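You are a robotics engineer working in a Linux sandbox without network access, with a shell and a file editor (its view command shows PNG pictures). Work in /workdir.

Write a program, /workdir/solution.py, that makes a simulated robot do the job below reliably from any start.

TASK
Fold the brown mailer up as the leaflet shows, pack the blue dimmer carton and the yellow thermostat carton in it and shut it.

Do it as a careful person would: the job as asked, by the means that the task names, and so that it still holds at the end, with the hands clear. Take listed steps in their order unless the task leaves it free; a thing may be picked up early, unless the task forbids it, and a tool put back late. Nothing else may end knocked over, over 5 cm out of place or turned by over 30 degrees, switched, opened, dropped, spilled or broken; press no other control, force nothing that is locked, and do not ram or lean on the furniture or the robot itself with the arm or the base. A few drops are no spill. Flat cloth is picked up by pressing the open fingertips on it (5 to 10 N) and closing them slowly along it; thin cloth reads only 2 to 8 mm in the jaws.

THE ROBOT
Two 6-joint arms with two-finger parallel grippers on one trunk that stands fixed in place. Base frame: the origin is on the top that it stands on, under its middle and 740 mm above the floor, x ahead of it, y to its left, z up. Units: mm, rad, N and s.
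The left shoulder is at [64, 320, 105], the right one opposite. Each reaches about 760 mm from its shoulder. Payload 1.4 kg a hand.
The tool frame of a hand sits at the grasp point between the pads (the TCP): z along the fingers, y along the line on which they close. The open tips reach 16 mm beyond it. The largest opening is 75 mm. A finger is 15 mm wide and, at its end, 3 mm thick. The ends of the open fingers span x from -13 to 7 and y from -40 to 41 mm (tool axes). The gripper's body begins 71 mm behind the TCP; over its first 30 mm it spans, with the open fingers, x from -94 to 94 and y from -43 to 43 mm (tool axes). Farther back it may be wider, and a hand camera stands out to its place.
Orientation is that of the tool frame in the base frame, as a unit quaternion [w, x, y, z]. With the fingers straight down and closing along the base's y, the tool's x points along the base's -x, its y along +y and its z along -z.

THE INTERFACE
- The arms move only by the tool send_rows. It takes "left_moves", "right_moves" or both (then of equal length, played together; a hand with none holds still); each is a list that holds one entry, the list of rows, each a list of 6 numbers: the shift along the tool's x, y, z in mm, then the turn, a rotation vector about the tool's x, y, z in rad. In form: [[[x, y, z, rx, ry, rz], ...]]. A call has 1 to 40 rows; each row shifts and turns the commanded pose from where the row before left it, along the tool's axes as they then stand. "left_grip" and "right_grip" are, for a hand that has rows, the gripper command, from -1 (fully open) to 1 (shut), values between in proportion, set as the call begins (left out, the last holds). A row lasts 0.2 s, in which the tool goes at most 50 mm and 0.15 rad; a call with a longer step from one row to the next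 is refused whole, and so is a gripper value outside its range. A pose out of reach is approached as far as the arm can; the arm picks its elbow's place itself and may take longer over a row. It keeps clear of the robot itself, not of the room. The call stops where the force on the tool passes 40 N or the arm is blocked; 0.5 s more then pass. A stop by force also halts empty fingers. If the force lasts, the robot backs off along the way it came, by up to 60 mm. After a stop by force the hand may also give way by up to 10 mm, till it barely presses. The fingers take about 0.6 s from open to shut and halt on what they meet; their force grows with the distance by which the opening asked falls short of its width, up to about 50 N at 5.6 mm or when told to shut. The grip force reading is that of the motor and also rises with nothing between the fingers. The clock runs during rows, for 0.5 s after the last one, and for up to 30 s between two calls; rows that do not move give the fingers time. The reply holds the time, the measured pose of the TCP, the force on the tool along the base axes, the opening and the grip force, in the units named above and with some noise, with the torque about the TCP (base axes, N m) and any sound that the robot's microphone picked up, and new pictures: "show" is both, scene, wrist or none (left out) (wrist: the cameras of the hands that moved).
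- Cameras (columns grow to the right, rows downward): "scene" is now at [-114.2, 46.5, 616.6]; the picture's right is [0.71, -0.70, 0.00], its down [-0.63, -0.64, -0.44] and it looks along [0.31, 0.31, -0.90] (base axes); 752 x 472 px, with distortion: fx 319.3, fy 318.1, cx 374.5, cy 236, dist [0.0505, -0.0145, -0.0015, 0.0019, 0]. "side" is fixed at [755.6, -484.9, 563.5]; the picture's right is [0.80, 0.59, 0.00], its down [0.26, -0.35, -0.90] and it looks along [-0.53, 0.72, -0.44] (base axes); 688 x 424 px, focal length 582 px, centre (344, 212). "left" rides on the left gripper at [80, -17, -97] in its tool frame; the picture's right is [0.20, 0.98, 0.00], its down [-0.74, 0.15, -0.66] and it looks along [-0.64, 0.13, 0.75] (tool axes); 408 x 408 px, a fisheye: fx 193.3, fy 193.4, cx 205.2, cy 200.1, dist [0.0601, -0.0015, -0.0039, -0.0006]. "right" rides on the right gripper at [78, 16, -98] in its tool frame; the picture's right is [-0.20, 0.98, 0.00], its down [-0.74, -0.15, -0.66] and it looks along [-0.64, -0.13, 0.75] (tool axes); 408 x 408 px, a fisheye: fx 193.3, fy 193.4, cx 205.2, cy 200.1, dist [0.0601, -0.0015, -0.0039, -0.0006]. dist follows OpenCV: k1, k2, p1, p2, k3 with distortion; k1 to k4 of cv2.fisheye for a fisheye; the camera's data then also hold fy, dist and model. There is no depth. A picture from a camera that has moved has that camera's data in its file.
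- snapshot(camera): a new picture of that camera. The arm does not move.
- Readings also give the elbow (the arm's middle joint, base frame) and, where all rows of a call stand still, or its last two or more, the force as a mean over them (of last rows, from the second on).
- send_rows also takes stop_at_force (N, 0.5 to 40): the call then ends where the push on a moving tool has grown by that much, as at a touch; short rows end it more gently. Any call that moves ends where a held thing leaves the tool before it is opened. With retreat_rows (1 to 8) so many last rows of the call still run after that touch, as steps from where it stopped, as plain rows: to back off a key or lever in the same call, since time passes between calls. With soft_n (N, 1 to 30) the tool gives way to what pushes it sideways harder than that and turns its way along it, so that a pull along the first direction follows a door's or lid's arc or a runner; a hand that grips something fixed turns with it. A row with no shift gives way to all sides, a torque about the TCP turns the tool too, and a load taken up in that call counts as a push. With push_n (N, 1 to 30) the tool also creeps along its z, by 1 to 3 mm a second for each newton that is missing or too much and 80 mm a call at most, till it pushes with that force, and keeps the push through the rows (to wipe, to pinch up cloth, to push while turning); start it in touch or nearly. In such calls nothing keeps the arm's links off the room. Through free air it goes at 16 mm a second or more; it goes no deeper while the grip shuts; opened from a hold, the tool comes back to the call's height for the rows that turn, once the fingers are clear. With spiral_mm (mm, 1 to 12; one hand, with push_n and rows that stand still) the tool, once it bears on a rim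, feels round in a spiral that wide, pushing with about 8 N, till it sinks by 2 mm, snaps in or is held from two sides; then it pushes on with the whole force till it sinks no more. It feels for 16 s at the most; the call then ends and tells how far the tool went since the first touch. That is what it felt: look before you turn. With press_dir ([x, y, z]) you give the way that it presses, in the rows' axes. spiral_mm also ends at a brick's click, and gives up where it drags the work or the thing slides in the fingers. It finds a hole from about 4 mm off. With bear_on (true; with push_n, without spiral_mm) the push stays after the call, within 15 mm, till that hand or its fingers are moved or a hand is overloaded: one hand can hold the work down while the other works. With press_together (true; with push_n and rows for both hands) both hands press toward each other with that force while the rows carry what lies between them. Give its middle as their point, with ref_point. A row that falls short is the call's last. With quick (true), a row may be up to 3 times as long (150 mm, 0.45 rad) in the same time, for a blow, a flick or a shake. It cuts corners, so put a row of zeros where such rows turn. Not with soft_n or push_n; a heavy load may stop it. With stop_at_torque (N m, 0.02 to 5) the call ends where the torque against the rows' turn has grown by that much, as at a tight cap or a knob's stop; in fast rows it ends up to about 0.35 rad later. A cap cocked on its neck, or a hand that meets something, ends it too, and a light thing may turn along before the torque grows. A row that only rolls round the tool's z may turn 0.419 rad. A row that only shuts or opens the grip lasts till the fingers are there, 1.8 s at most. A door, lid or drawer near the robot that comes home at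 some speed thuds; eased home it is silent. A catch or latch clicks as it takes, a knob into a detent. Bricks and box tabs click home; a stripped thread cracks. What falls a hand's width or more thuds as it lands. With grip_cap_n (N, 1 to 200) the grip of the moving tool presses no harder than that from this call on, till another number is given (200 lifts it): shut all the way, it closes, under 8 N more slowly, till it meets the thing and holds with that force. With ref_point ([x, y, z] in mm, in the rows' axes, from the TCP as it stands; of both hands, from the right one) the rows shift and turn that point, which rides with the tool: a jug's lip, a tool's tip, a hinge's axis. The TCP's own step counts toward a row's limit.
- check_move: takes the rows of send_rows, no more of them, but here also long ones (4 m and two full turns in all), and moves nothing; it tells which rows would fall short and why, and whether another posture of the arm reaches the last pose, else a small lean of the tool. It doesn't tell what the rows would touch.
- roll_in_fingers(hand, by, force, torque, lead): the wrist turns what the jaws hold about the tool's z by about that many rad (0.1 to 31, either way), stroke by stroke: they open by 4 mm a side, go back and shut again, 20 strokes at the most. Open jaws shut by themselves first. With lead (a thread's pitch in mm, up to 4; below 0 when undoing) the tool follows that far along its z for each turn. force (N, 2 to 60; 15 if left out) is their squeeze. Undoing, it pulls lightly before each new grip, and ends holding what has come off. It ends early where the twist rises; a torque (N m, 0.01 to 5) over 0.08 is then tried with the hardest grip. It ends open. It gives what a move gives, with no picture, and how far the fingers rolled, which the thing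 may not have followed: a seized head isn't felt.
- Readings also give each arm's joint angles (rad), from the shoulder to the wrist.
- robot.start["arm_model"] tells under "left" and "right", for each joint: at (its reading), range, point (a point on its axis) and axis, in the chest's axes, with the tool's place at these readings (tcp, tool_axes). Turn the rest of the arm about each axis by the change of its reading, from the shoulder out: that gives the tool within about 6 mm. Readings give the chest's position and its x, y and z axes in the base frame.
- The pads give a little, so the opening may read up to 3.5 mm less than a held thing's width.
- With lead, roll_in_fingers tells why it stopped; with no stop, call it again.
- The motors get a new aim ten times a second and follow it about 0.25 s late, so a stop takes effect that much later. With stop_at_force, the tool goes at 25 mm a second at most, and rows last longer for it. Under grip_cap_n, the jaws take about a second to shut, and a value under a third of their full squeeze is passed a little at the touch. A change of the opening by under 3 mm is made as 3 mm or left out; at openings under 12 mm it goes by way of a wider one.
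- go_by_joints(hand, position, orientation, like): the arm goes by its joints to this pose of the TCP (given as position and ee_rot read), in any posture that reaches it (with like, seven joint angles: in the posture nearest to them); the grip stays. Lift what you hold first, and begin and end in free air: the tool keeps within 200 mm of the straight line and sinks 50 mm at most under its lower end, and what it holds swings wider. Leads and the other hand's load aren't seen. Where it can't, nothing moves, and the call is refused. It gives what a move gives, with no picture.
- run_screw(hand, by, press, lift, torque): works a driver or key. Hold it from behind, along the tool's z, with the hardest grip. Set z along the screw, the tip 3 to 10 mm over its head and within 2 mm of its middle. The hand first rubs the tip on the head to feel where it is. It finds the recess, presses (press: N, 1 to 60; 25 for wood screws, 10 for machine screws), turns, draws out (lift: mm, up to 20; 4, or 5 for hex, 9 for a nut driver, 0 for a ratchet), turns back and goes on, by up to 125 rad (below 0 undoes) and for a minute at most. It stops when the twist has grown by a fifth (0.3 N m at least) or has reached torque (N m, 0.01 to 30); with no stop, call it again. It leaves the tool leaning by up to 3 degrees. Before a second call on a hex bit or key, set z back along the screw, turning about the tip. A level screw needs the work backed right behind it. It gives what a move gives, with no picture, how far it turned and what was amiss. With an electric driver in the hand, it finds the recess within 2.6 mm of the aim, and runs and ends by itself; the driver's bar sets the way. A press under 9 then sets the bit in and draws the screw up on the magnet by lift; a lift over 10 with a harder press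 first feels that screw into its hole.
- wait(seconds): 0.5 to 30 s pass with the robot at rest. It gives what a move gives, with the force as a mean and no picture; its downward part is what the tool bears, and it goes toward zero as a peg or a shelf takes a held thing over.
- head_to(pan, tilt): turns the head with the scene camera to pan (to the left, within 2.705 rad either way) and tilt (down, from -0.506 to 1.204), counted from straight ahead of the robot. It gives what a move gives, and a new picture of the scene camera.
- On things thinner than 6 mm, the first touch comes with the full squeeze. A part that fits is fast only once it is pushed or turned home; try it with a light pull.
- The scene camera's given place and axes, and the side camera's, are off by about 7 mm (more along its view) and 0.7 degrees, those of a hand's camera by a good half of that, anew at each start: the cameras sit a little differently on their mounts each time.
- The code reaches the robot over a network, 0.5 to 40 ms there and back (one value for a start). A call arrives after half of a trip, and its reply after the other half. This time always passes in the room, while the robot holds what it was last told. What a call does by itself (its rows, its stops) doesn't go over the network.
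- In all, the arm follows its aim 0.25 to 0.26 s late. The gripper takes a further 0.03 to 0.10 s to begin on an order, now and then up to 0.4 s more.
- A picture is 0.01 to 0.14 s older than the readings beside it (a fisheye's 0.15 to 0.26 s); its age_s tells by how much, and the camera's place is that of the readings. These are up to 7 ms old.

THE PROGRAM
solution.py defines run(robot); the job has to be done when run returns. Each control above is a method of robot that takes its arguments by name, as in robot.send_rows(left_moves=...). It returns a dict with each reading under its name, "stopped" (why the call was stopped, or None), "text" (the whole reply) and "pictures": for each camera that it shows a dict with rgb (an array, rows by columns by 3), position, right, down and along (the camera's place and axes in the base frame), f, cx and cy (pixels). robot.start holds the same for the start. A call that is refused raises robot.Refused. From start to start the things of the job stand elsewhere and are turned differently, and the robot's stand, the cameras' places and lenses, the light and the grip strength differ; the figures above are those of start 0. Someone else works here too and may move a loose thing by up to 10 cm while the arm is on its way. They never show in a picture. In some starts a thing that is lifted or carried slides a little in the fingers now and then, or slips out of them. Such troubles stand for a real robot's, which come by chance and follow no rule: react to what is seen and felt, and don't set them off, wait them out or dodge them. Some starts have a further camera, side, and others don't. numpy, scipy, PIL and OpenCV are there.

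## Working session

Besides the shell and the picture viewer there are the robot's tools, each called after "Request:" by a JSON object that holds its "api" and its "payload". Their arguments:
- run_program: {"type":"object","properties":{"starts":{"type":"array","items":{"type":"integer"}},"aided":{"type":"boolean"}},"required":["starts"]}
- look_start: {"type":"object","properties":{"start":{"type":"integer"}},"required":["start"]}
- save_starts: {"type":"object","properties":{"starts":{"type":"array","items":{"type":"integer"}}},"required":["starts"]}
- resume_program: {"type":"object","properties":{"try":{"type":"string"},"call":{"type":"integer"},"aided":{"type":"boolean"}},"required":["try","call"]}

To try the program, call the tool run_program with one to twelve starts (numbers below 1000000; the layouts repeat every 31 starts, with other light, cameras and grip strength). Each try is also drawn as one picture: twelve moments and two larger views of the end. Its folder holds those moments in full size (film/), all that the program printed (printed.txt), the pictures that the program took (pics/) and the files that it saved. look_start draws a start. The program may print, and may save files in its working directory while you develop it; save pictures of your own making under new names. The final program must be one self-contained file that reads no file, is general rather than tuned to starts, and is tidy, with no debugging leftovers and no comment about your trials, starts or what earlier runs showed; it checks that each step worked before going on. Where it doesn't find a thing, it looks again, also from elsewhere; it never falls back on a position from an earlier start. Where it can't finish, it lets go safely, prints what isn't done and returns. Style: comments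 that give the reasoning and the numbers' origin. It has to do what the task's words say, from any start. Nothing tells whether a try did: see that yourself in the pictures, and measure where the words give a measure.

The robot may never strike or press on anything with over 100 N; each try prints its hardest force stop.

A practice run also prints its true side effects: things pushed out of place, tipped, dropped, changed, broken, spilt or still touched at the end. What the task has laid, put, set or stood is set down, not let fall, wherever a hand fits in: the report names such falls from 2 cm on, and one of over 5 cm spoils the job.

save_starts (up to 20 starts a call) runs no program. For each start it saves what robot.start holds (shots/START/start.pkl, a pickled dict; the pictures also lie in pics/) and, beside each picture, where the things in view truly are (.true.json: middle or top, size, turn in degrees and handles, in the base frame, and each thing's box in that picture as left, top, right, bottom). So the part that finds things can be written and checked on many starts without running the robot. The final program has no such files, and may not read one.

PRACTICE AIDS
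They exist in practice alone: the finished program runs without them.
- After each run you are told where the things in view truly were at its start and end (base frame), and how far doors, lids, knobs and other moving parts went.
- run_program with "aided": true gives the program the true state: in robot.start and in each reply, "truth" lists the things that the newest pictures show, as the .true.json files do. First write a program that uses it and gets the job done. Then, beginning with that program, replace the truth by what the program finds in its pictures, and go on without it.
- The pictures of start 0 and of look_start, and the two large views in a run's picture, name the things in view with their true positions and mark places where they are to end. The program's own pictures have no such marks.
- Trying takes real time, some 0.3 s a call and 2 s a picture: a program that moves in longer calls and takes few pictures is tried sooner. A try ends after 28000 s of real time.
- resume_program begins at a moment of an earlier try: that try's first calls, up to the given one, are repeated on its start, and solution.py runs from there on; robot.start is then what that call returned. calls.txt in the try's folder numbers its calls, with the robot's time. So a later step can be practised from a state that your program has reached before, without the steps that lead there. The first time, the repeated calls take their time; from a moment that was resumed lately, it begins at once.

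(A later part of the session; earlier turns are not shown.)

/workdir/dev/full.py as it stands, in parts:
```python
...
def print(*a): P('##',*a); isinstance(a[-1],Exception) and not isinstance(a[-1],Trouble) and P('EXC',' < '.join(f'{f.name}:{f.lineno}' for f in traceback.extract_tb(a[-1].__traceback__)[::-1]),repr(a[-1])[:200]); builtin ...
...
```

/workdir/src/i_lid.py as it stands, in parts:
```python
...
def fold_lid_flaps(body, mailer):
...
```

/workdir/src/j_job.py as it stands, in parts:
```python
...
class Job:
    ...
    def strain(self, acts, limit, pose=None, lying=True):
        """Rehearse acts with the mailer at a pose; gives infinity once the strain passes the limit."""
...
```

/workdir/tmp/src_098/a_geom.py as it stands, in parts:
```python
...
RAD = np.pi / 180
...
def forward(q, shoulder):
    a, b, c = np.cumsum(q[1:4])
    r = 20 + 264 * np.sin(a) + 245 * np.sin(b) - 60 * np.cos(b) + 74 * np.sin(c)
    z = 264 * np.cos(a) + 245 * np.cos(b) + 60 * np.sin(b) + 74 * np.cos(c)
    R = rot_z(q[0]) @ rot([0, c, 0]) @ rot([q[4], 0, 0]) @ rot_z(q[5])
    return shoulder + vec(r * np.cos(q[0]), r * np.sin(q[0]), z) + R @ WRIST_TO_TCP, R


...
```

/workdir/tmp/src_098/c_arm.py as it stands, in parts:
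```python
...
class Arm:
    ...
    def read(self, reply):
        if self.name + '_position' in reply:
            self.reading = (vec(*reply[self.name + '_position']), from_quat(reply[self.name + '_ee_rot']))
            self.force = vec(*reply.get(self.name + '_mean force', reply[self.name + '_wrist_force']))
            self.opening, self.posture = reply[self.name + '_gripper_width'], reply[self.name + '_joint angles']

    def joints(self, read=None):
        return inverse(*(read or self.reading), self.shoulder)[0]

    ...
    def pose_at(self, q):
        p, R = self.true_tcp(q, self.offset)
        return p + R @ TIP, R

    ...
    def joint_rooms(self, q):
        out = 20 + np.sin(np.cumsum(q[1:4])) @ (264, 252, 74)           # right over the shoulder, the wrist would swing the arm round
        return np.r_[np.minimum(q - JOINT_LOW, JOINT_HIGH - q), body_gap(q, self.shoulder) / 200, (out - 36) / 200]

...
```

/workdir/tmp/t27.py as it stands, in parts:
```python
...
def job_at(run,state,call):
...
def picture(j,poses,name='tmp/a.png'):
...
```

```bash
cd /workdir && cat tmp/hdr.py | head -20; cat > tmp/t31.py <<'E'
exec(open('/workdir/tmp/t27.py').read().split("if __name__")[0])
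np.set_printoptions(precision=2,suppress=True,linewidth=220)
def show(run,state,call):
    j=job_at(run,state,call); b=j.body; print(j.mailer.pose*[1,1,1/RAD], j.strain([fold_lid_flaps],9))
    picture(j,[j.mailer.pose])
    def send(track,rest,grip,options):
        for arm,qs in track.items():
            if arm is b.right:
                last=arm.joints(arm.command); big=max(abs(np.diff(np.array([last]+qs),axis=0)).max(1))
                print('move',len(qs),'maxstep %.2f'%big, 'minroom %.3f'%min(arm.joint_rooms(q).min() for q in qs))
                if big>.3:
                    for q in qs: print('    ',q,arm.joint_rooms(q)[6:],arm.pose_at(q)[0].round())
            arm.command=arm.reading=forward(qs[-1],arm.shoulder)
    b.send=send; b.wait=lambda s:None; b.holds=lambda *a:True
    fold_lid_flaps(b,j.mailer)
show('097_start139',702,702)
show('097_start139',726,726)
E
python3 tmp/t31.py
```

```text
import glob,pickle,sys,numpy as np
exec(''.join(open(f).read() for f in sorted(glob.glob('/workdir/src/*.py'))))
np.set_printoptions(precision=2,suppress=True,linewidth=200)
[292.06 -57.78 260.08] 1.0018033166592974
move 19 maxstep 0.13 minroom 0.029
move 4 maxstep 0.81 minroom 0.026
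     [-0.14 -0.23  2.18  0.73 -1.51 -1.22] [0.79 0.96] [ 338. -157.  205.]
     [-0.09 -0.34  2.37  0.08 -1.48 -0.63] [0.79 0.93] [ 340. -145.  205.]
     [-0.04 -0.35  2.45 -0.25 -1.44 -0.35] [0.8  0.92] [ 342. -134.  205.]
     [ 0.01 -0.33  2.48 -0.42 -1.39 -0.2 ] [0.81 0.91] [ 344. -122.  205.]
move 1 maxstep 0.00 minroom 0.144
move 22 maxstep 0.27 minroom 0.024
move 8 maxstep 0.16 minroom 0.024
move 1 maxstep 0.00 minroom 0.170
move 2 maxstep 0.50 minroom 0.047
     [-0.05 -0.62  2.89 -0.67 -1.42 -1.35] [0.36 0.49] [ 315. -140.  187.]
     [-0.17 -0.72  2.8  -0.17 -1.49 -1.67] [0.34 0.5 ] [ 311. -163.  187.]
move 12 maxstep 0.17 minroom 0.026
move 5 maxstep 0.16 minroom 0.125
move 1 maxstep 0.00 minroom 0.280
move 29 maxstep 0.33 minroom 0.193
     [-0.1  -0.28  2.39  0.53 -1.21 -1.08] [0.64 0.82] [ 332. -170.  119.]
     [-0.08 -0.41  2.52  0.3  -1.14 -0.81] [0.55 0.73] [ 329. -169.  117.]
     [-0.04 -0.54  2.62  0.14 -1.03 -0.61] [0.46 0.64] [ 326. -169.  115.]
     [ 0.01 -0.65  2.69  0.06 -0.9  -0.45] [0.38 0.56] [ 323. -168.  113.]
     [ 0.08 -0.75  2.75  0.02 -0.74 -0.32] [0.31 0.5 ] [ 320. -167.  111.]
     [ 0.18 -0.84  2.78  0.01 -0.55 -0.22] [0.26 0.46] [ 319. -166.  111.]
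     [ 0.31 -0.9   2.8   0.01 -0.34 -0.14] [0.22 0.42] [ 317. -164.  110.]
     [ 0.45 -0.93  2.81  0.02 -0.11 -0.05] [0.2  0.41] [ 316. -163.  110.]
     [ 0.6  -0.93  2.81  0.02  0.13  0.03] [0.19 0.41] [ 315. -161.  109.]
     [ 0.74 -0.89  2.8   0.02  0.36  0.11] [0.21 0.43] [ 313. -160.  108.]
     [ 0.86 -0.82  2.77  0.02  0.57  0.21] [0.25 0.46] [ 313. -157.  110.]
     [ 0.96 -0.73  2.73  0.04  0.75  0.32] [0.26 0.52] [ 313. -154.  111.]
     [ 1.03 -0.62  2.67  0.1   0.91  0.46] [0.27 0.58] [ 314. -152.  113.]
     [ 1.09 -0.51  2.58  0.21  1.04  0.63] [0.3  0.66] [ 314. -149.  114.]
     [ 1.11 -0.4   2.49  0.35  1.12  0.82] [0.34 0.73] [ 314. -147.  114.]
     [ 1.13 -0.28  2.39  0.55  1.17  1.04] [0.39 0.81] [ 315. -145.  115.]
     [ 1.14 -0.15  2.26  0.78  1.21  1.3 ] [0.45 0.89] [ 315. -143.  115.]
     [ 1.14 -0.02  2.14  1.02  1.22  1.57] [0.51 0.97] [ 316. -140.  115.]
     [1.14 0.1  2.01 1.25 1.2  1.82] [0.51 1.05] [ 317. -138.  115.]
     [ 1.14 -0.02  2.14  1.02  1.22  1.57] [0.51 0.97] [ 316. -140.  115.]
     [ 1.14 -0.15  2.26  0.78  1.21  1.3 ] [0.45 0.89] [ 315. -143.  115.]
     [ 1.13 -0.28  2.39  0.55  1.17  1.04] [0.39 0.81] [ 315. -145.  115.]
     [ 1.11 -0.4   2.49  0.35  1.12  0.82] [0.34 0.73] [ 314. -147.  114.]
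     [ 1.09 -0.51  2.58  0.21  1.04  0.63] [0.3  0.66] [ 314. -149.  114.]
     [ 1.04 -0.61  2.66  0.11  0.93  0.48] [0.28 0.59] [ 314. -151.  113.]
     [ 0.98 -0.7   2.71  0.05  0.8   0.36] [0.26 0.53] [ 314. -154.  112.]
     [ 0.9  -0.79  2.76  0.03  0.65  0.26] [0.27 0.48] [ 314. -156.  110.]
     [ 0.81 -0.86  2.79  0.02  0.47  0.17] [0.23 0.44] [ 313. -158.  109.]
     [ 0.69 -0.91  2.81  0.03  0.28  0.08] [0.2  0.42] [ 313. -161.  108.]
move 1 maxstep 0.08 minroom 0.223
move 14 maxstep 1.48 minroom 0.028
     [ 0.67 -1.02  2.8   0.1   0.23  0.07] [0.15 0.38] [ 305. -164.  126.]
     [ 0.71 -1.11  2.78  0.2   0.26  0.08] [0.08 0.34] [ 293. -170.  130.]
     [ 0.82 -1.23  2.81  0.26  0.41  0.12] [0.03 0.29] [ 280. -175.  135.]
     [ 1.1  -1.33  2.85  0.28  0.78  0.23] [0.03 0.26] [ 267. -181.  140.]
     [ 0.01 -1.49  2.93  0.24 -0.69 -0.13] [0.04 0.22] [ 269. -186.  139.]
     [-0.07 -1.28  2.82  0.33 -0.82 -0.3 ] [0.03 0.27] [ 271. -192.  138.]
     [-0.12 -1.14  2.74  0.42 -0.87 -0.4 ] [0.03 0.31] [ 273. -197.  137.]
     [-0.21 -1.03  2.69  0.48 -0.98 -0.53] [0.07 0.35] [ 274. -202.  136.]
     [-0.31 -0.85  2.61  0.63 -1.14 -0.82] [0.15 0.42] [ 276. -207.  135.]
     [-0.33 -0.68  2.56  0.67 -1.22 -1.  ] [0.26 0.5 ] [ 285. -207.  132.]
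     [-0.33 -0.49  2.48  0.78 -1.28 -1.23] [0.38 0.58] [ 295. -206.  129.]
     [-0.33 -0.29  2.38  0.96 -1.32 -1.52] [0.49 0.67] [ 304. -206.  126.]
     [-0.32 -0.09  2.26  1.2  -1.33 -1.84] [0.59 0.76] [ 314. -206.  123.]
     [-0.3   0.05  2.16  1.34 -1.32 -2.03] [0.58 0.85] [ 323. -205.  121.]
move 4 maxstep 0.11 minroom 0.121
move 4 maxstep 0.13 minroom 0.181
move 3 maxstep 0.11 minroom 0.198
move 2 maxstep 0.10 minroom 0.250
move 1 maxstep 0.04 minroom 0.298
move 1 maxstep 0.02 minroom 0.304
move 1 maxstep 0.03 minroom 0.310
move 8 maxstep 0.22 minroom 0.144
[324.35 -80.23 250.19] 0.5729577905769729
move 17 maxstep 0.10 minroom 0.022
move 4 maxstep 0.35 minroom 0.069
     [-0.24 -0.4   2.48 -0.22 -1.47 -0.34] [0.72 0.86] [ 353. -186.  205.]
     [-0.19 -0.4   2.51 -0.36 -1.42 -0.23] [0.74 0.85] [ 357. -175.  205.]
     [-0.14 -0.38  2.52 -0.43 -1.37 -0.17] [0.76 0.86] [ 361. -164.  205.]
     [-0.09 -0.37  2.52 -0.48 -1.32 -0.14] [0.78 0.87] [ 365. -152.  205.]
move 1 maxstep 0.00 minroom 0.219
move 22 maxstep 0.36 minroom 0.030
     [-0.09 -0.36  2.53 -0.46 -1.31 -0.14] [0.76 0.86] [ 364. -152.  200.]
     [-0.09 -0.36  2.53 -0.45 -1.31 -0.14] [0.74 0.86] [ 363. -152.  194.]
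     [-0.08 -0.39  2.56 -0.44 -1.3  -0.24] [0.77 0.82] [ 360. -151.  193.]
     [-0.07 -0.43  2.59 -0.44 -1.29 -0.34] [0.79 0.79] [ 357. -151.  191.]
     [-0.06 -0.46  2.62 -0.44 -1.27 -0.43] [0.75 0.75] [ 354. -150.  190.]
     [-0.05 -0.5   2.65 -0.44 -1.26 -0.53] [0.7  0.71] [ 351. -149.  189.]
     [-0.04 -0.53  2.68 -0.45 -1.25 -0.63] [0.65 0.68] [ 349. -148.  186.]
     [-0.03 -0.55  2.71 -0.47 -1.23 -0.72] [0.61 0.64] [ 347. -147.  184.]
     [-0.02 -0.58  2.75 -0.48 -1.22 -0.82] [0.56 0.61] [ 345. -146.  182.]
     [-0.01 -0.6   2.78 -0.5  -1.21 -0.91] [0.51 0.57] [ 342. -146.  179.]
     [ 0.   -0.61  2.82 -0.54 -1.2  -1.01] [0.47 0.55] [ 341. -145.  176.]
     [ 0.01 -0.62  2.85 -0.57 -1.19 -1.11] [0.42 0.52] [ 340. -145.  173.]
     [ 0.02 -0.62  2.89 -0.62 -1.18 -1.21] [0.38 0.49] [ 339. -144.  170.]
     [ 0.03 -0.62  2.92 -0.66 -1.17 -1.3 ] [0.33 0.46] [ 338. -144.  167.]
     [ 0.03 -0.59  2.95 -0.73 -1.16 -1.4 ] [0.3  0.44] [ 338. -143.  165.]
     [ 0.03 -0.56  2.98 -0.8  -1.16 -1.5 ] [0.27 0.42] [ 338. -143.  162.]
     [ 0.03 -0.51  3.01 -0.89 -1.16 -1.6 ] [0.24 0.4 ] [ 338. -143.  159.]
     [ 0.03 -0.47  3.02 -0.93 -1.17 -1.71] [0.22 0.39] [ 338. -143.  157.]
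     [ 0.02 -0.42  3.02 -0.95 -1.19 -1.85] [0.22 0.4 ] [ 339. -143.  155.]
     [ 0.01 -0.37  3.02 -0.97 -1.21 -1.98] [0.23 0.41] [ 340. -144.  153.]
     [-0.02 -0.23  3.02 -1.14 -1.27 -2.02] [0.25 0.43] [ 341. -144.  151.]
     [-0.03  0.01  3.02 -1.51 -1.32 -2.01] [0.28 0.44] [ 342. -144.  150.]
move 9 maxstep 0.18 minroom 0.026
move 1 maxstep 0.00 minroom 0.151
move 2 maxstep 0.15 minroom 0.083
move 12 maxstep 0.22 minroom 0.036
move 5 maxstep 0.18 minroom 0.187
move 1 maxstep 0.00 minroom 0.297
move 29 maxstep 0.30 minroom 0.085
     [-0.19 -0.36  2.47  0.37 -1.17 -0.91] [0.6  0.77] [ 344. -198.  118.]
     [-0.16 -0.49  2.58  0.18 -1.08 -0.68] [0.51 0.68] [ 341. -197.  116.]
     [-0.12 -0.6   2.66  0.07 -0.95 -0.5 ] [0.42 0.6 ] [ 338. -196.  114.]
     [-0.05 -0.7   2.73  0.02 -0.8  -0.37] [0.35 0.53] [ 335. -194.  112.]
     [ 0.04 -0.8   2.77  0.   -0.63 -0.26] [0.28 0.47] [ 333. -193.  110.]
     [ 0.15 -0.87  2.8   0.   -0.42 -0.16] [0.24 0.44] [ 332. -192.  110.]
     [ 0.29 -0.91  2.81  0.01 -0.2  -0.08] [0.21 0.42] [ 331. -190.  110.]
     [ 0.43 -0.93  2.81  0.01  0.04 -0.  ] [0.2  0.41] [ 330. -188.  110.]
     [ 0.58 -0.9   2.81  0.01  0.27  0.08] [0.21 0.42] [ 329. -187.  109.]
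     [ 0.71 -0.85  2.79  0.02  0.49  0.17] [0.23 0.45] [ 328. -185.  109.]
     [ 0.81 -0.76  2.75  0.02  0.68  0.27] [0.29 0.5 ] [ 329. -182.  111.]
     [ 0.9  -0.66  2.69  0.06  0.85  0.4 ] [0.32 0.56] [ 329. -179.  112.]
     [ 0.96 -0.55  2.62  0.15  0.99  0.56] [0.34 0.63] [ 330. -176.  113.]
     [ 1.   -0.43  2.52  0.3   1.1   0.76] [0.38 0.72] [ 330. -173.  114.]
     [ 1.02 -0.31  2.42  0.48  1.16  0.97] [0.43 0.8 ] [ 331. -172.  115.]
     [ 1.03 -0.19  2.3   0.7   1.2   1.22] [0.48 0.88] [ 332. -170.  115.]
     [ 1.03 -0.05  2.17  0.95  1.22  1.49] [0.54 0.96] [ 333. -168.  115.]
     [1.03 0.08 2.04 1.19 1.21 1.75] [0.61 1.03] [ 334. -166.  115.]
     [1.03 0.19 1.93 1.39 1.18 1.97] [0.67 1.11] [ 335. -164.  116.]
     [1.03 0.08 2.04 1.19 1.21 1.75] [0.61 1.03] [ 334. -166.  115.]
     [ 1.03 -0.05  2.17  0.95  1.22  1.49] [0.54 0.96] [ 333. -168.  115.]
     [ 1.03 -0.19  2.3   0.7   1.2   1.22] [0.48 0.88] [ 332. -170.  115.]
     [ 1.02 -0.31  2.42  0.48  1.16  0.97] [0.43 0.8 ] [ 331. -172.  115.]
     [ 1.   -0.43  2.52  0.3   1.1   0.76] [0.38 0.72] [ 330. -173.  114.]
     [ 0.96 -0.53  2.61  0.17  1.    0.58] [0.35 0.64] [ 330. -176.  113.]
     [ 0.91 -0.63  2.67  0.08  0.89  0.44] [0.32 0.58] [ 329. -178.  112.]
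     [ 0.85 -0.72  2.73  0.04  0.75  0.32] [0.31 0.52] [ 329. -181.  111.]
     [ 0.77 -0.8   2.77  0.02  0.59  0.23] [0.26 0.47] [ 329. -183.  110.]
     [ 0.67 -0.87  2.79  0.02  0.42  0.14] [0.22 0.44] [ 328. -186.  109.]
move 1 maxstep 0.07 minroom 0.242
move 14 maxstep 1.29 minroom 0.022
     [ 0.66 -0.98  2.79  0.09  0.39  0.12] [0.17 0.4 ] [ 319. -187.  126.]
     [ 0.72 -1.06  2.77  0.19  0.43  0.14] [0.11 0.36] [ 306. -191.  130.]
     [ 0.78 -1.14  2.75  0.29  0.49  0.17] [0.04 0.33] [ 292. -194.  135.]
     [ 1.02 -1.17  2.76  0.35  0.82  0.32] [0.04 0.31] [ 279. -197.  140.]
     [ 0.91 -1.47  2.92  0.25  0.64  0.13] [0.04 0.22] [ 280. -203.  139.]
     [-0.06 -1.49  2.93  0.26 -0.64 -0.14] [0.04 0.22] [ 280. -208.  138.]
     [-0.17 -1.23  2.79  0.37 -0.81 -0.32] [0.02 0.28] [ 281. -214.  137.]
     [-0.24 -1.12  2.72  0.44 -0.88 -0.42] [0.03 0.32] [ 282. -219.  136.]
     [-0.35 -0.98  2.67  0.52 -1.05 -0.62] [0.09 0.37] [ 283. -225.  135.]
     [-0.39 -0.81  2.64  0.52 -1.16 -0.77] [0.2  0.44] [ 292. -226.  132.]
     [-0.41 -0.64  2.58  0.58 -1.24 -0.97] [0.31 0.52] [ 302. -227.  129.]
     [-0.42 -0.45  2.49  0.72 -1.3  -1.22] [0.43 0.61] [ 311. -228.  126.]
     [-0.42 -0.24  2.37  0.94 -1.34 -1.54] [0.54 0.7 ] [ 320. -230.  123.]
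     [-0.41 -0.02  2.23  1.22 -1.35 -1.91] [0.59 0.8 ] [ 330. -231.  121.]
move 4 maxstep 0.16 minroom 0.179
move 4 maxstep 0.11 minroom 0.201
move 3 maxstep 0.09 minroom 0.246
move 2 maxstep 0.07 minroom 0.312
move 1 maxstep 0.03 minroom 0.363
move 1 maxstep 0.02 minroom 0.366
move 1 maxstep 0.03 minroom 0.373
move 8 maxstep 0.23 minroom 0.188
```

```bash
cd /workdir && for s in 200 202 203 204 205 206 207 208 209 210 211; do echo "--- $s"; cut -c1-260 runs/098_start$s/printed.txt; done
```

```text
--- 200
The mailer is folded, packed and shut.
--- 202
Backing off: stopped in row 4 (left hand): the held thing left the tool; the commanded pose is now the measured one
Once more: pack the yellow thermostat carton
The mailer is folded, packed and shut.
--- 203
The mailer is folded, packed and shut.
--- 204
The mailer is folded, packed and shut.
--- 205
Backing off: stopped in row 4 (left hand): the held thing left the tool; the commanded pose is now the measured one
Once more: pack the blue dimmer carton
The mailer is folded, packed and shut.
--- 206
The mailer is folded, packed and shut.
--- 207
The mailer is folded, packed and shut.
--- 208
Backing off: stopped in row 6 (right hand): the arm was blocked (forearm on something outside); the commanded pose is now the measured one
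Backing off: a hand fell short of its way
Once more: fold the left ears in
Backing off: a hand fell short of its way
Once more: fold the left ears in
Backing off: stopped in row 1 (left hand): the force on the tool passed its limit at 40 N (the readings are from after the stop); the commanded pose is now the measured one
Once more: roll the right side wall over
The mailer is folded, packed and shut.
--- 209
The mailer is folded, packed and shut.
--- 210
The mailer is folded, packed and shut.
--- 211
The mailer is folded, packed and shut.
```

```bash
cd /workdir && grep -h "!!" runs/09[4-7]_*/out.txt | sed 's/call [0-9]* //' | cut -c1-210 | sed 's/[0-9.]\+ mm/N mm/; s/row [0-9]*/row/g' | sort | uniq -c | sort -rn | head -50; grep -c "!!" runs/09[5-7]_*/out.txt | grep -v ":0"
```

```text
     26   !! roll the left side wall over: stopped in row (left hand): the held thing left the tool; the commanded pose is now the measured one
     23   !! roll the right side wall over: stopped in row (right hand): the held thing left the tool; the commanded pose is now the measured one
     15   !! tuck the lid in: stopped in row (right hand): the held thing left the tool; the commanded pose is now the measured one
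      7   !! pack the blue dimmer carton: right hand out of reach, approached as far as the arm can: row (row: the arm would meet the other arm; short by N mm and 0.017 rad)
      6   !! pack the blue dimmer carton: right hand out of reach, approached as far as the arm can: row (row: the arm would meet the other arm; short by N mm and 0.0 rad)
      5   !! raise the back wall: stopped in row (right hand): the arm was blocked (forearm on something outside); the commanded pose is now the measured one
      4   !! raise the front wall: left hand out of reach, approached as far as the arm can: row (row: the arm would meet the robot's body; short by N mm and 0.017 rad)
      4   !! fold the right ears in: stopped in row (right hand): the arm was blocked (forearm on something outside); the commanded pose is now the measured one
      4   !! fold the left ears in: left hand out of reach, approached as far as the arm can: row (row: the arm would meet the robot's body; short by N mm and 0.0 rad)
      3   !! raise the back wall: left hand out of reach, approached as far as the arm can: row (row: the arm would meet the other arm; short by N mm and 0.0 rad)
      3   !! pack the blue dimmer carton: right hand out of reach, approached as far as the arm can: row (row: the arm would meet the other arm; short by N mm and 0.105 rad)
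      3   !! fold the left ears in: left hand out of reach, approached as far as the arm can: row (row: the arm would meet the robot's body; short by N mm and 0.052 rad)
      2   !! pack the blue dimmer carton: right hand out of reach, approached as far as the arm can: row (row: the arm would meet the other arm; short by N mm and 0.087 rad)
      2   !! pack the blue dimmer carton: right hand out of reach, approached as far as the arm can: row (row: the arm would meet the other arm; short by N mm and 0.07 rad)
      2   !! fold the wings and the tuck: right hand out of reach, approached as far as the arm can: row (row: joint 5 at its end (1 is at the shoulder); short by N mm and 0.017 rad)
      2   !! fold the left ears in: stopped in row (left hand): the arm was blocked; the commanded pose is now the measured one
      2   !! fold the left ears in: stopped in row (left hand): the arm was blocked (upper arm on something outside); the commanded pose is now the measured one
      2   !! fold the left ears in: stopped in row (left hand): the arm was blocked (forearm on something outside); the commanded pose is now the measured one
      2   !! : stopped in row (right hand): the force on the tool passed its limit at 40 N (the readings are from after the stop); the commanded pose is now the measured one
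      1   !! raise the front wall: right hand out of reach, approached as far as the arm can: row (row: the arm can't take that pose from this posture; short by N mm and 0.017 rad)
      1   !! raise the front wall: left hand out of reach, approached as far as the arm can: row (row: the arm would meet the robot's body; short by N mm and 0.052 rad)
      1   !! raise the back wall: stopped in row (right hand): the force on the tool passed its limit at 40 N (the readings are from after the stop); the commanded pose is now the measured one
      1   !! raise the back wall: stopped in row (right hand): the arm was blocked; the commanded pose is now the measured one
      1   !! pack the yellow thermostat carton: stopped in row (right hand): the held thing left the tool; the commanded pose is now the measured one
      1   !! pack the blue dimmer carton: right hand out of reach, approached as far as the arm can: row (row: the arm would meet the other arm; short by N mm and 0.052 rad)
      1   !! pack the blue dimmer carton: right hand out of reach, approached as far as the arm can: row (row: the arm would meet the other arm; short by N mm and 0.035 rad)
      1   !! pack the blue dimmer carton: left hand out of reach, approached as far as the arm can: row (row: the arm would meet the robot's body; short by N mm and 0.087 rad)
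      1   !! pack the blue dimmer carton: left hand out of reach, approached as far as the arm can: row (row: the arm would meet the robot's body; short by N mm and 0.052 rad)
      1   !! pack the blue dimmer carton: left hand out of reach, approached as far as the arm can: row (row: the arm would meet the robot's body; short by N mm and 0.035 rad)
      1   !! pack the blue dimmer carton: left hand out of reach, approached as far as the arm can: row (row: the arm would meet the robot's body; short by N mm and 0.017 rad)
      1   !! fold the wings and the tuck: right hand out of reach, approached as far as the arm can: row (row: joint 5 at its end (1 is at the shoulder); short by N mm and 0.07 rad)
      1   !! fold the wings and the tuck: right hand out of reach, approached as far as the arm can: row (row: joint 5 at its end (1 is at the shoulder); short by N mm and 0.0 rad)
      1   !! fold the wings and the tuck: right hand out of reach, approached as far as the arm can: row (row: joint 2 at its end (1 is at the shoulder); short by N mm and 0.087 rad)
      1   !! fold the wings and the tuck: right hand out of reach, approached as far as the arm can: row (row: joint 2 at its end (1 is at the shoulder); short by N mm and 0.07 rad)
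      1   !! fold the left ears in: stopped in row (right hand): the force on the tool passed its limit at 40 N (the readings are from after the stop); the commanded pose is now the measured one
      1   !! fold the left ears in: left hand out of reach, approached as far as the arm can: row (row: the arm would meet the robot's body; short by N mm and 0.105 rad)
      1   !! fold the left ears in: left hand out of reach, approached as far as the arm can: row (row: the arm would meet the robot's body; short by N mm and 0.087 rad)
      1   !! fold the left ears in: left hand out of reach, approached as far as the arm can: row (row: the arm would meet the robot's body; short by N mm and 0.07 rad)
      1   !! fold the left ears in: left hand out of reach, approached as far as the arm can: row (row: the arm would meet the robot's body; short by N mm and 0.035 rad)
      1   !! : right hand out of reach, approached as far as the arm can: row (row: the arm would meet the robot's body; short by N mm and 0.035 rad)
runs/095_start100/out.txt:2
runs/095_start105/out.txt:1
runs/095_start106/out.txt:2
runs/095_start108/out.txt:3
runs/095_start109/out.txt:6
runs/095_start110/out.txt:1
runs/095_start115/out.txt:3
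runs/095_start94/out.txt:4
runs/095_start95/out.txt:3
runs/095_start99/out.txt:3
runs/096_start139/out.txt:1
runs/096_start142/out.txt:1
runs/096_start143/out.txt:2
runs/096_start144/out.txt:2
runs/096_start146/out.txt:5
runs/096_start148/out.txt:1
runs/096_start150/out.txt:1
runs/096_start151/out.txt:3
runs/096_start153/out.txt:1
runs/096_start154/out.txt:1
runs/097_start109/out.txt:3
runs/097_start139/out.txt:5
runs/097_start142/out.txt:4
runs/097_start145/out.txt:1
runs/097_start148/out.txt:1
runs/097_start155/out.txt:2
runs/097_start157/out.txt:5
runs/097_start158/out.txt:6
runs/097_start160/out.txt:1
runs/097_start166/out.txt:2
runs/097_start169/out.txt:2
runs/097_start178/out.txt:3
```

```bash
cd /workdir && grep "outside\|was blocked\|40 N" runs/09[4-7]_*/out.txt | cut -c1-190; grep -n "go_by" runs/098_start208/calls.txt | head -40 | tr '\n' ' '; ls runs/098_start208/film
```

```text
runs/094_start77/out.txt:  !! call 191 fold the left ears in: stopped in row 3 (left hand): the arm was blocked (forearm on something outside); the commanded pose is now the measured one
runs/094_start77/out.txt:## stopped in row 3 (left hand): the arm was blocked (forearm on something outside); the commanded pose is now the measured one
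runs/094_start77/out.txt:  !! call 208 fold the left ears in: stopped in row 3 (left hand): the arm was blocked (forearm on something outside); the commanded pose is now the measured one
runs/094_start77/out.txt:## stopped in row 3 (left hand): the arm was blocked (forearm on something outside); the commanded pose is now the measured one
runs/094_start77/out.txt:  !! call 234 fold the left ears in: stopped in row 4 (left hand): the arm was blocked; the commanded pose is now the measured one
runs/094_start77/out.txt:## stopped in row 4 (left hand): the arm was blocked; the commanded pose is now the measured one
runs/094_start77/out.txt:  !! call 238 fold the left ears in: stopped in row 3 (left hand): the arm was blocked (upper arm on something outside); the commanded pose is now the measured one
runs/094_start77/out.txt:  !! call 252 fold the left ears in: stopped in row 4 (left hand): the arm was blocked; the commanded pose is now the measured one
runs/094_start77/out.txt:## stopped in row 4 (left hand): the arm was blocked; the commanded pose is now the measured one
runs/094_start77/out.txt:  !! call 256 fold the left ears in: stopped in row 4 (left hand): the arm was blocked (upper arm on something outside); the commanded pose is now the measured one
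runs/094_start84/out.txt:  !! call 30 : stopped in row 34 (right hand): the force on the tool passed its limit at 40 N (the readings are from after the stop); the commanded pose is now the m
runs/094_start84/out.txt:## stopped in row 34 (right hand): the force on the tool passed its limit at 40 N (the readings are from after the stop); the commanded pose is now the measured one
runs/094_start84/out.txt:  !! call 115 raise the back wall: stopped in row 6 (right hand): the arm was blocked (forearm on something outside); the commanded pose is now the measured one
runs/094_start84/out.txt:## stopped in row 6 (right hand): the arm was blocked (forearm on something outside); the commanded pose is now the measured one
runs/094_start84/out.txt:  !! call 119 raise the back wall: stopped in row 4 (right hand): the arm was blocked; the commanded pose is now the measured one
runs/095_start109/out.txt:  !! call 264 fold the right ears in: stopped in row 3 (right hand): the arm was blocked (forearm on something outside); the commanded pose is now the measured one
runs/095_start109/out.txt:## stopped in row 3 (right hand): the arm was blocked (forearm on something outside); the commanded pose is now the measured one
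runs/095_start109/out.txt:  !! call 268 fold the right ears in: stopped in row 2 (right hand): the arm was blocked (forearm on something outside); the commanded pose is now the measured one
runs/095_start109/out.txt:  !! call 363 fold the right ears in: stopped in row 4 (right hand): the arm was blocked (forearm on something outside); the commanded pose is now the measured one
runs/095_start109/out.txt:## stopped in row 4 (right hand): the arm was blocked (forearm on something outside); the commanded pose is now the measured one
runs/095_start109/out.txt:  !! call 367 fold the right ears in: stopped in row 3 (right hand): the arm was blocked (forearm on something outside); the commanded pose is now the measured one
runs/095_start115/out.txt:  !! call 30 : stopped in row 34 (right hand): the force on the tool passed its limit at 40 N (the readings are from after the stop); the commanded pose is now the 
runs/095_start115/out.txt:## stopped in row 34 (right hand): the force on the tool passed its limit at 40 N (the readings are from after the stop); the commanded pose is now the measured one
runs/095_start115/out.txt:  !! call 117 raise the back wall: stopped in row 5 (right hand): the arm was blocked (forearm on something outside); the commanded pose is now the measured one
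runs/095_start115/out.txt:## stopped in row 5 (right hand): the arm was blocked (forearm on something outside); the commanded pose is now the measured one
runs/095_start115/out.txt:  !! call 121 raise the back wall: stopped in row 4 (right hand): the arm was blocked (forearm on something outside); the commanded pose is now the measured one
runs/096_start139/out.txt:  !! call 111 raise the back wall: stopped in row 17 (right hand): the force on the tool passed its limit at 40 N (the readings are from after the stop); the comman
runs/096_start139/out.txt:## stopped in row 17 (right hand): the force on the tool passed its limit at 40 N (the readings are from after the stop); the commanded pose is now the measured one
runs/096_start146/out.txt:  !! call 106 raise the back wall: stopped in row 6 (right hand): the arm was blocked (forearm on something outside); the commanded pose is now the measured one
runs/096_start146/out.txt:## stopped in row 6 (right hand): the arm was blocked (forearm on something outside); the commanded pose is now the measured one
runs/096_start146/out.txt:  !! call 110 raise the back wall: stopped in row 4 (right hand): the arm was blocked (forearm on something outside); the commanded pose is now the measured one
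runs/097_start139/out.txt:  !! call 422 fold the left ears in: stopped in row 4 (right hand): the force on the tool passed its limit at 40 N (the readings are from after the stop); the comma
runs/097_start139/out.txt:## stopped in row 4 (right hand): the force on the tool passed its limit at 40 N (the readings are from after the stop); the commanded pose is now the measured one
157:157 321.8 s go_by_joints 161:161 326.6 s go_by_joints 166:166 334.5 s go_by_joints 184:184 384.5 s go_by_joints 251:251 584.4 s go_by_joints 257:257 615.5 s go_by_joints 450:450 1111.4 s go_by_joints 454:454 1116.5 s go_by_joints 638:638 1561.5 s go_by_joints 639:639 1562.3 s go_by_joints 00_0s.png
01_146s.png
02_463s.png
03_763s.png
04_962s.png
05_1132s.png
06_1289s.png
07_1327s.png
08_1372s.png
09_1488s.png
10_1544s.png
11_1613s.png
```

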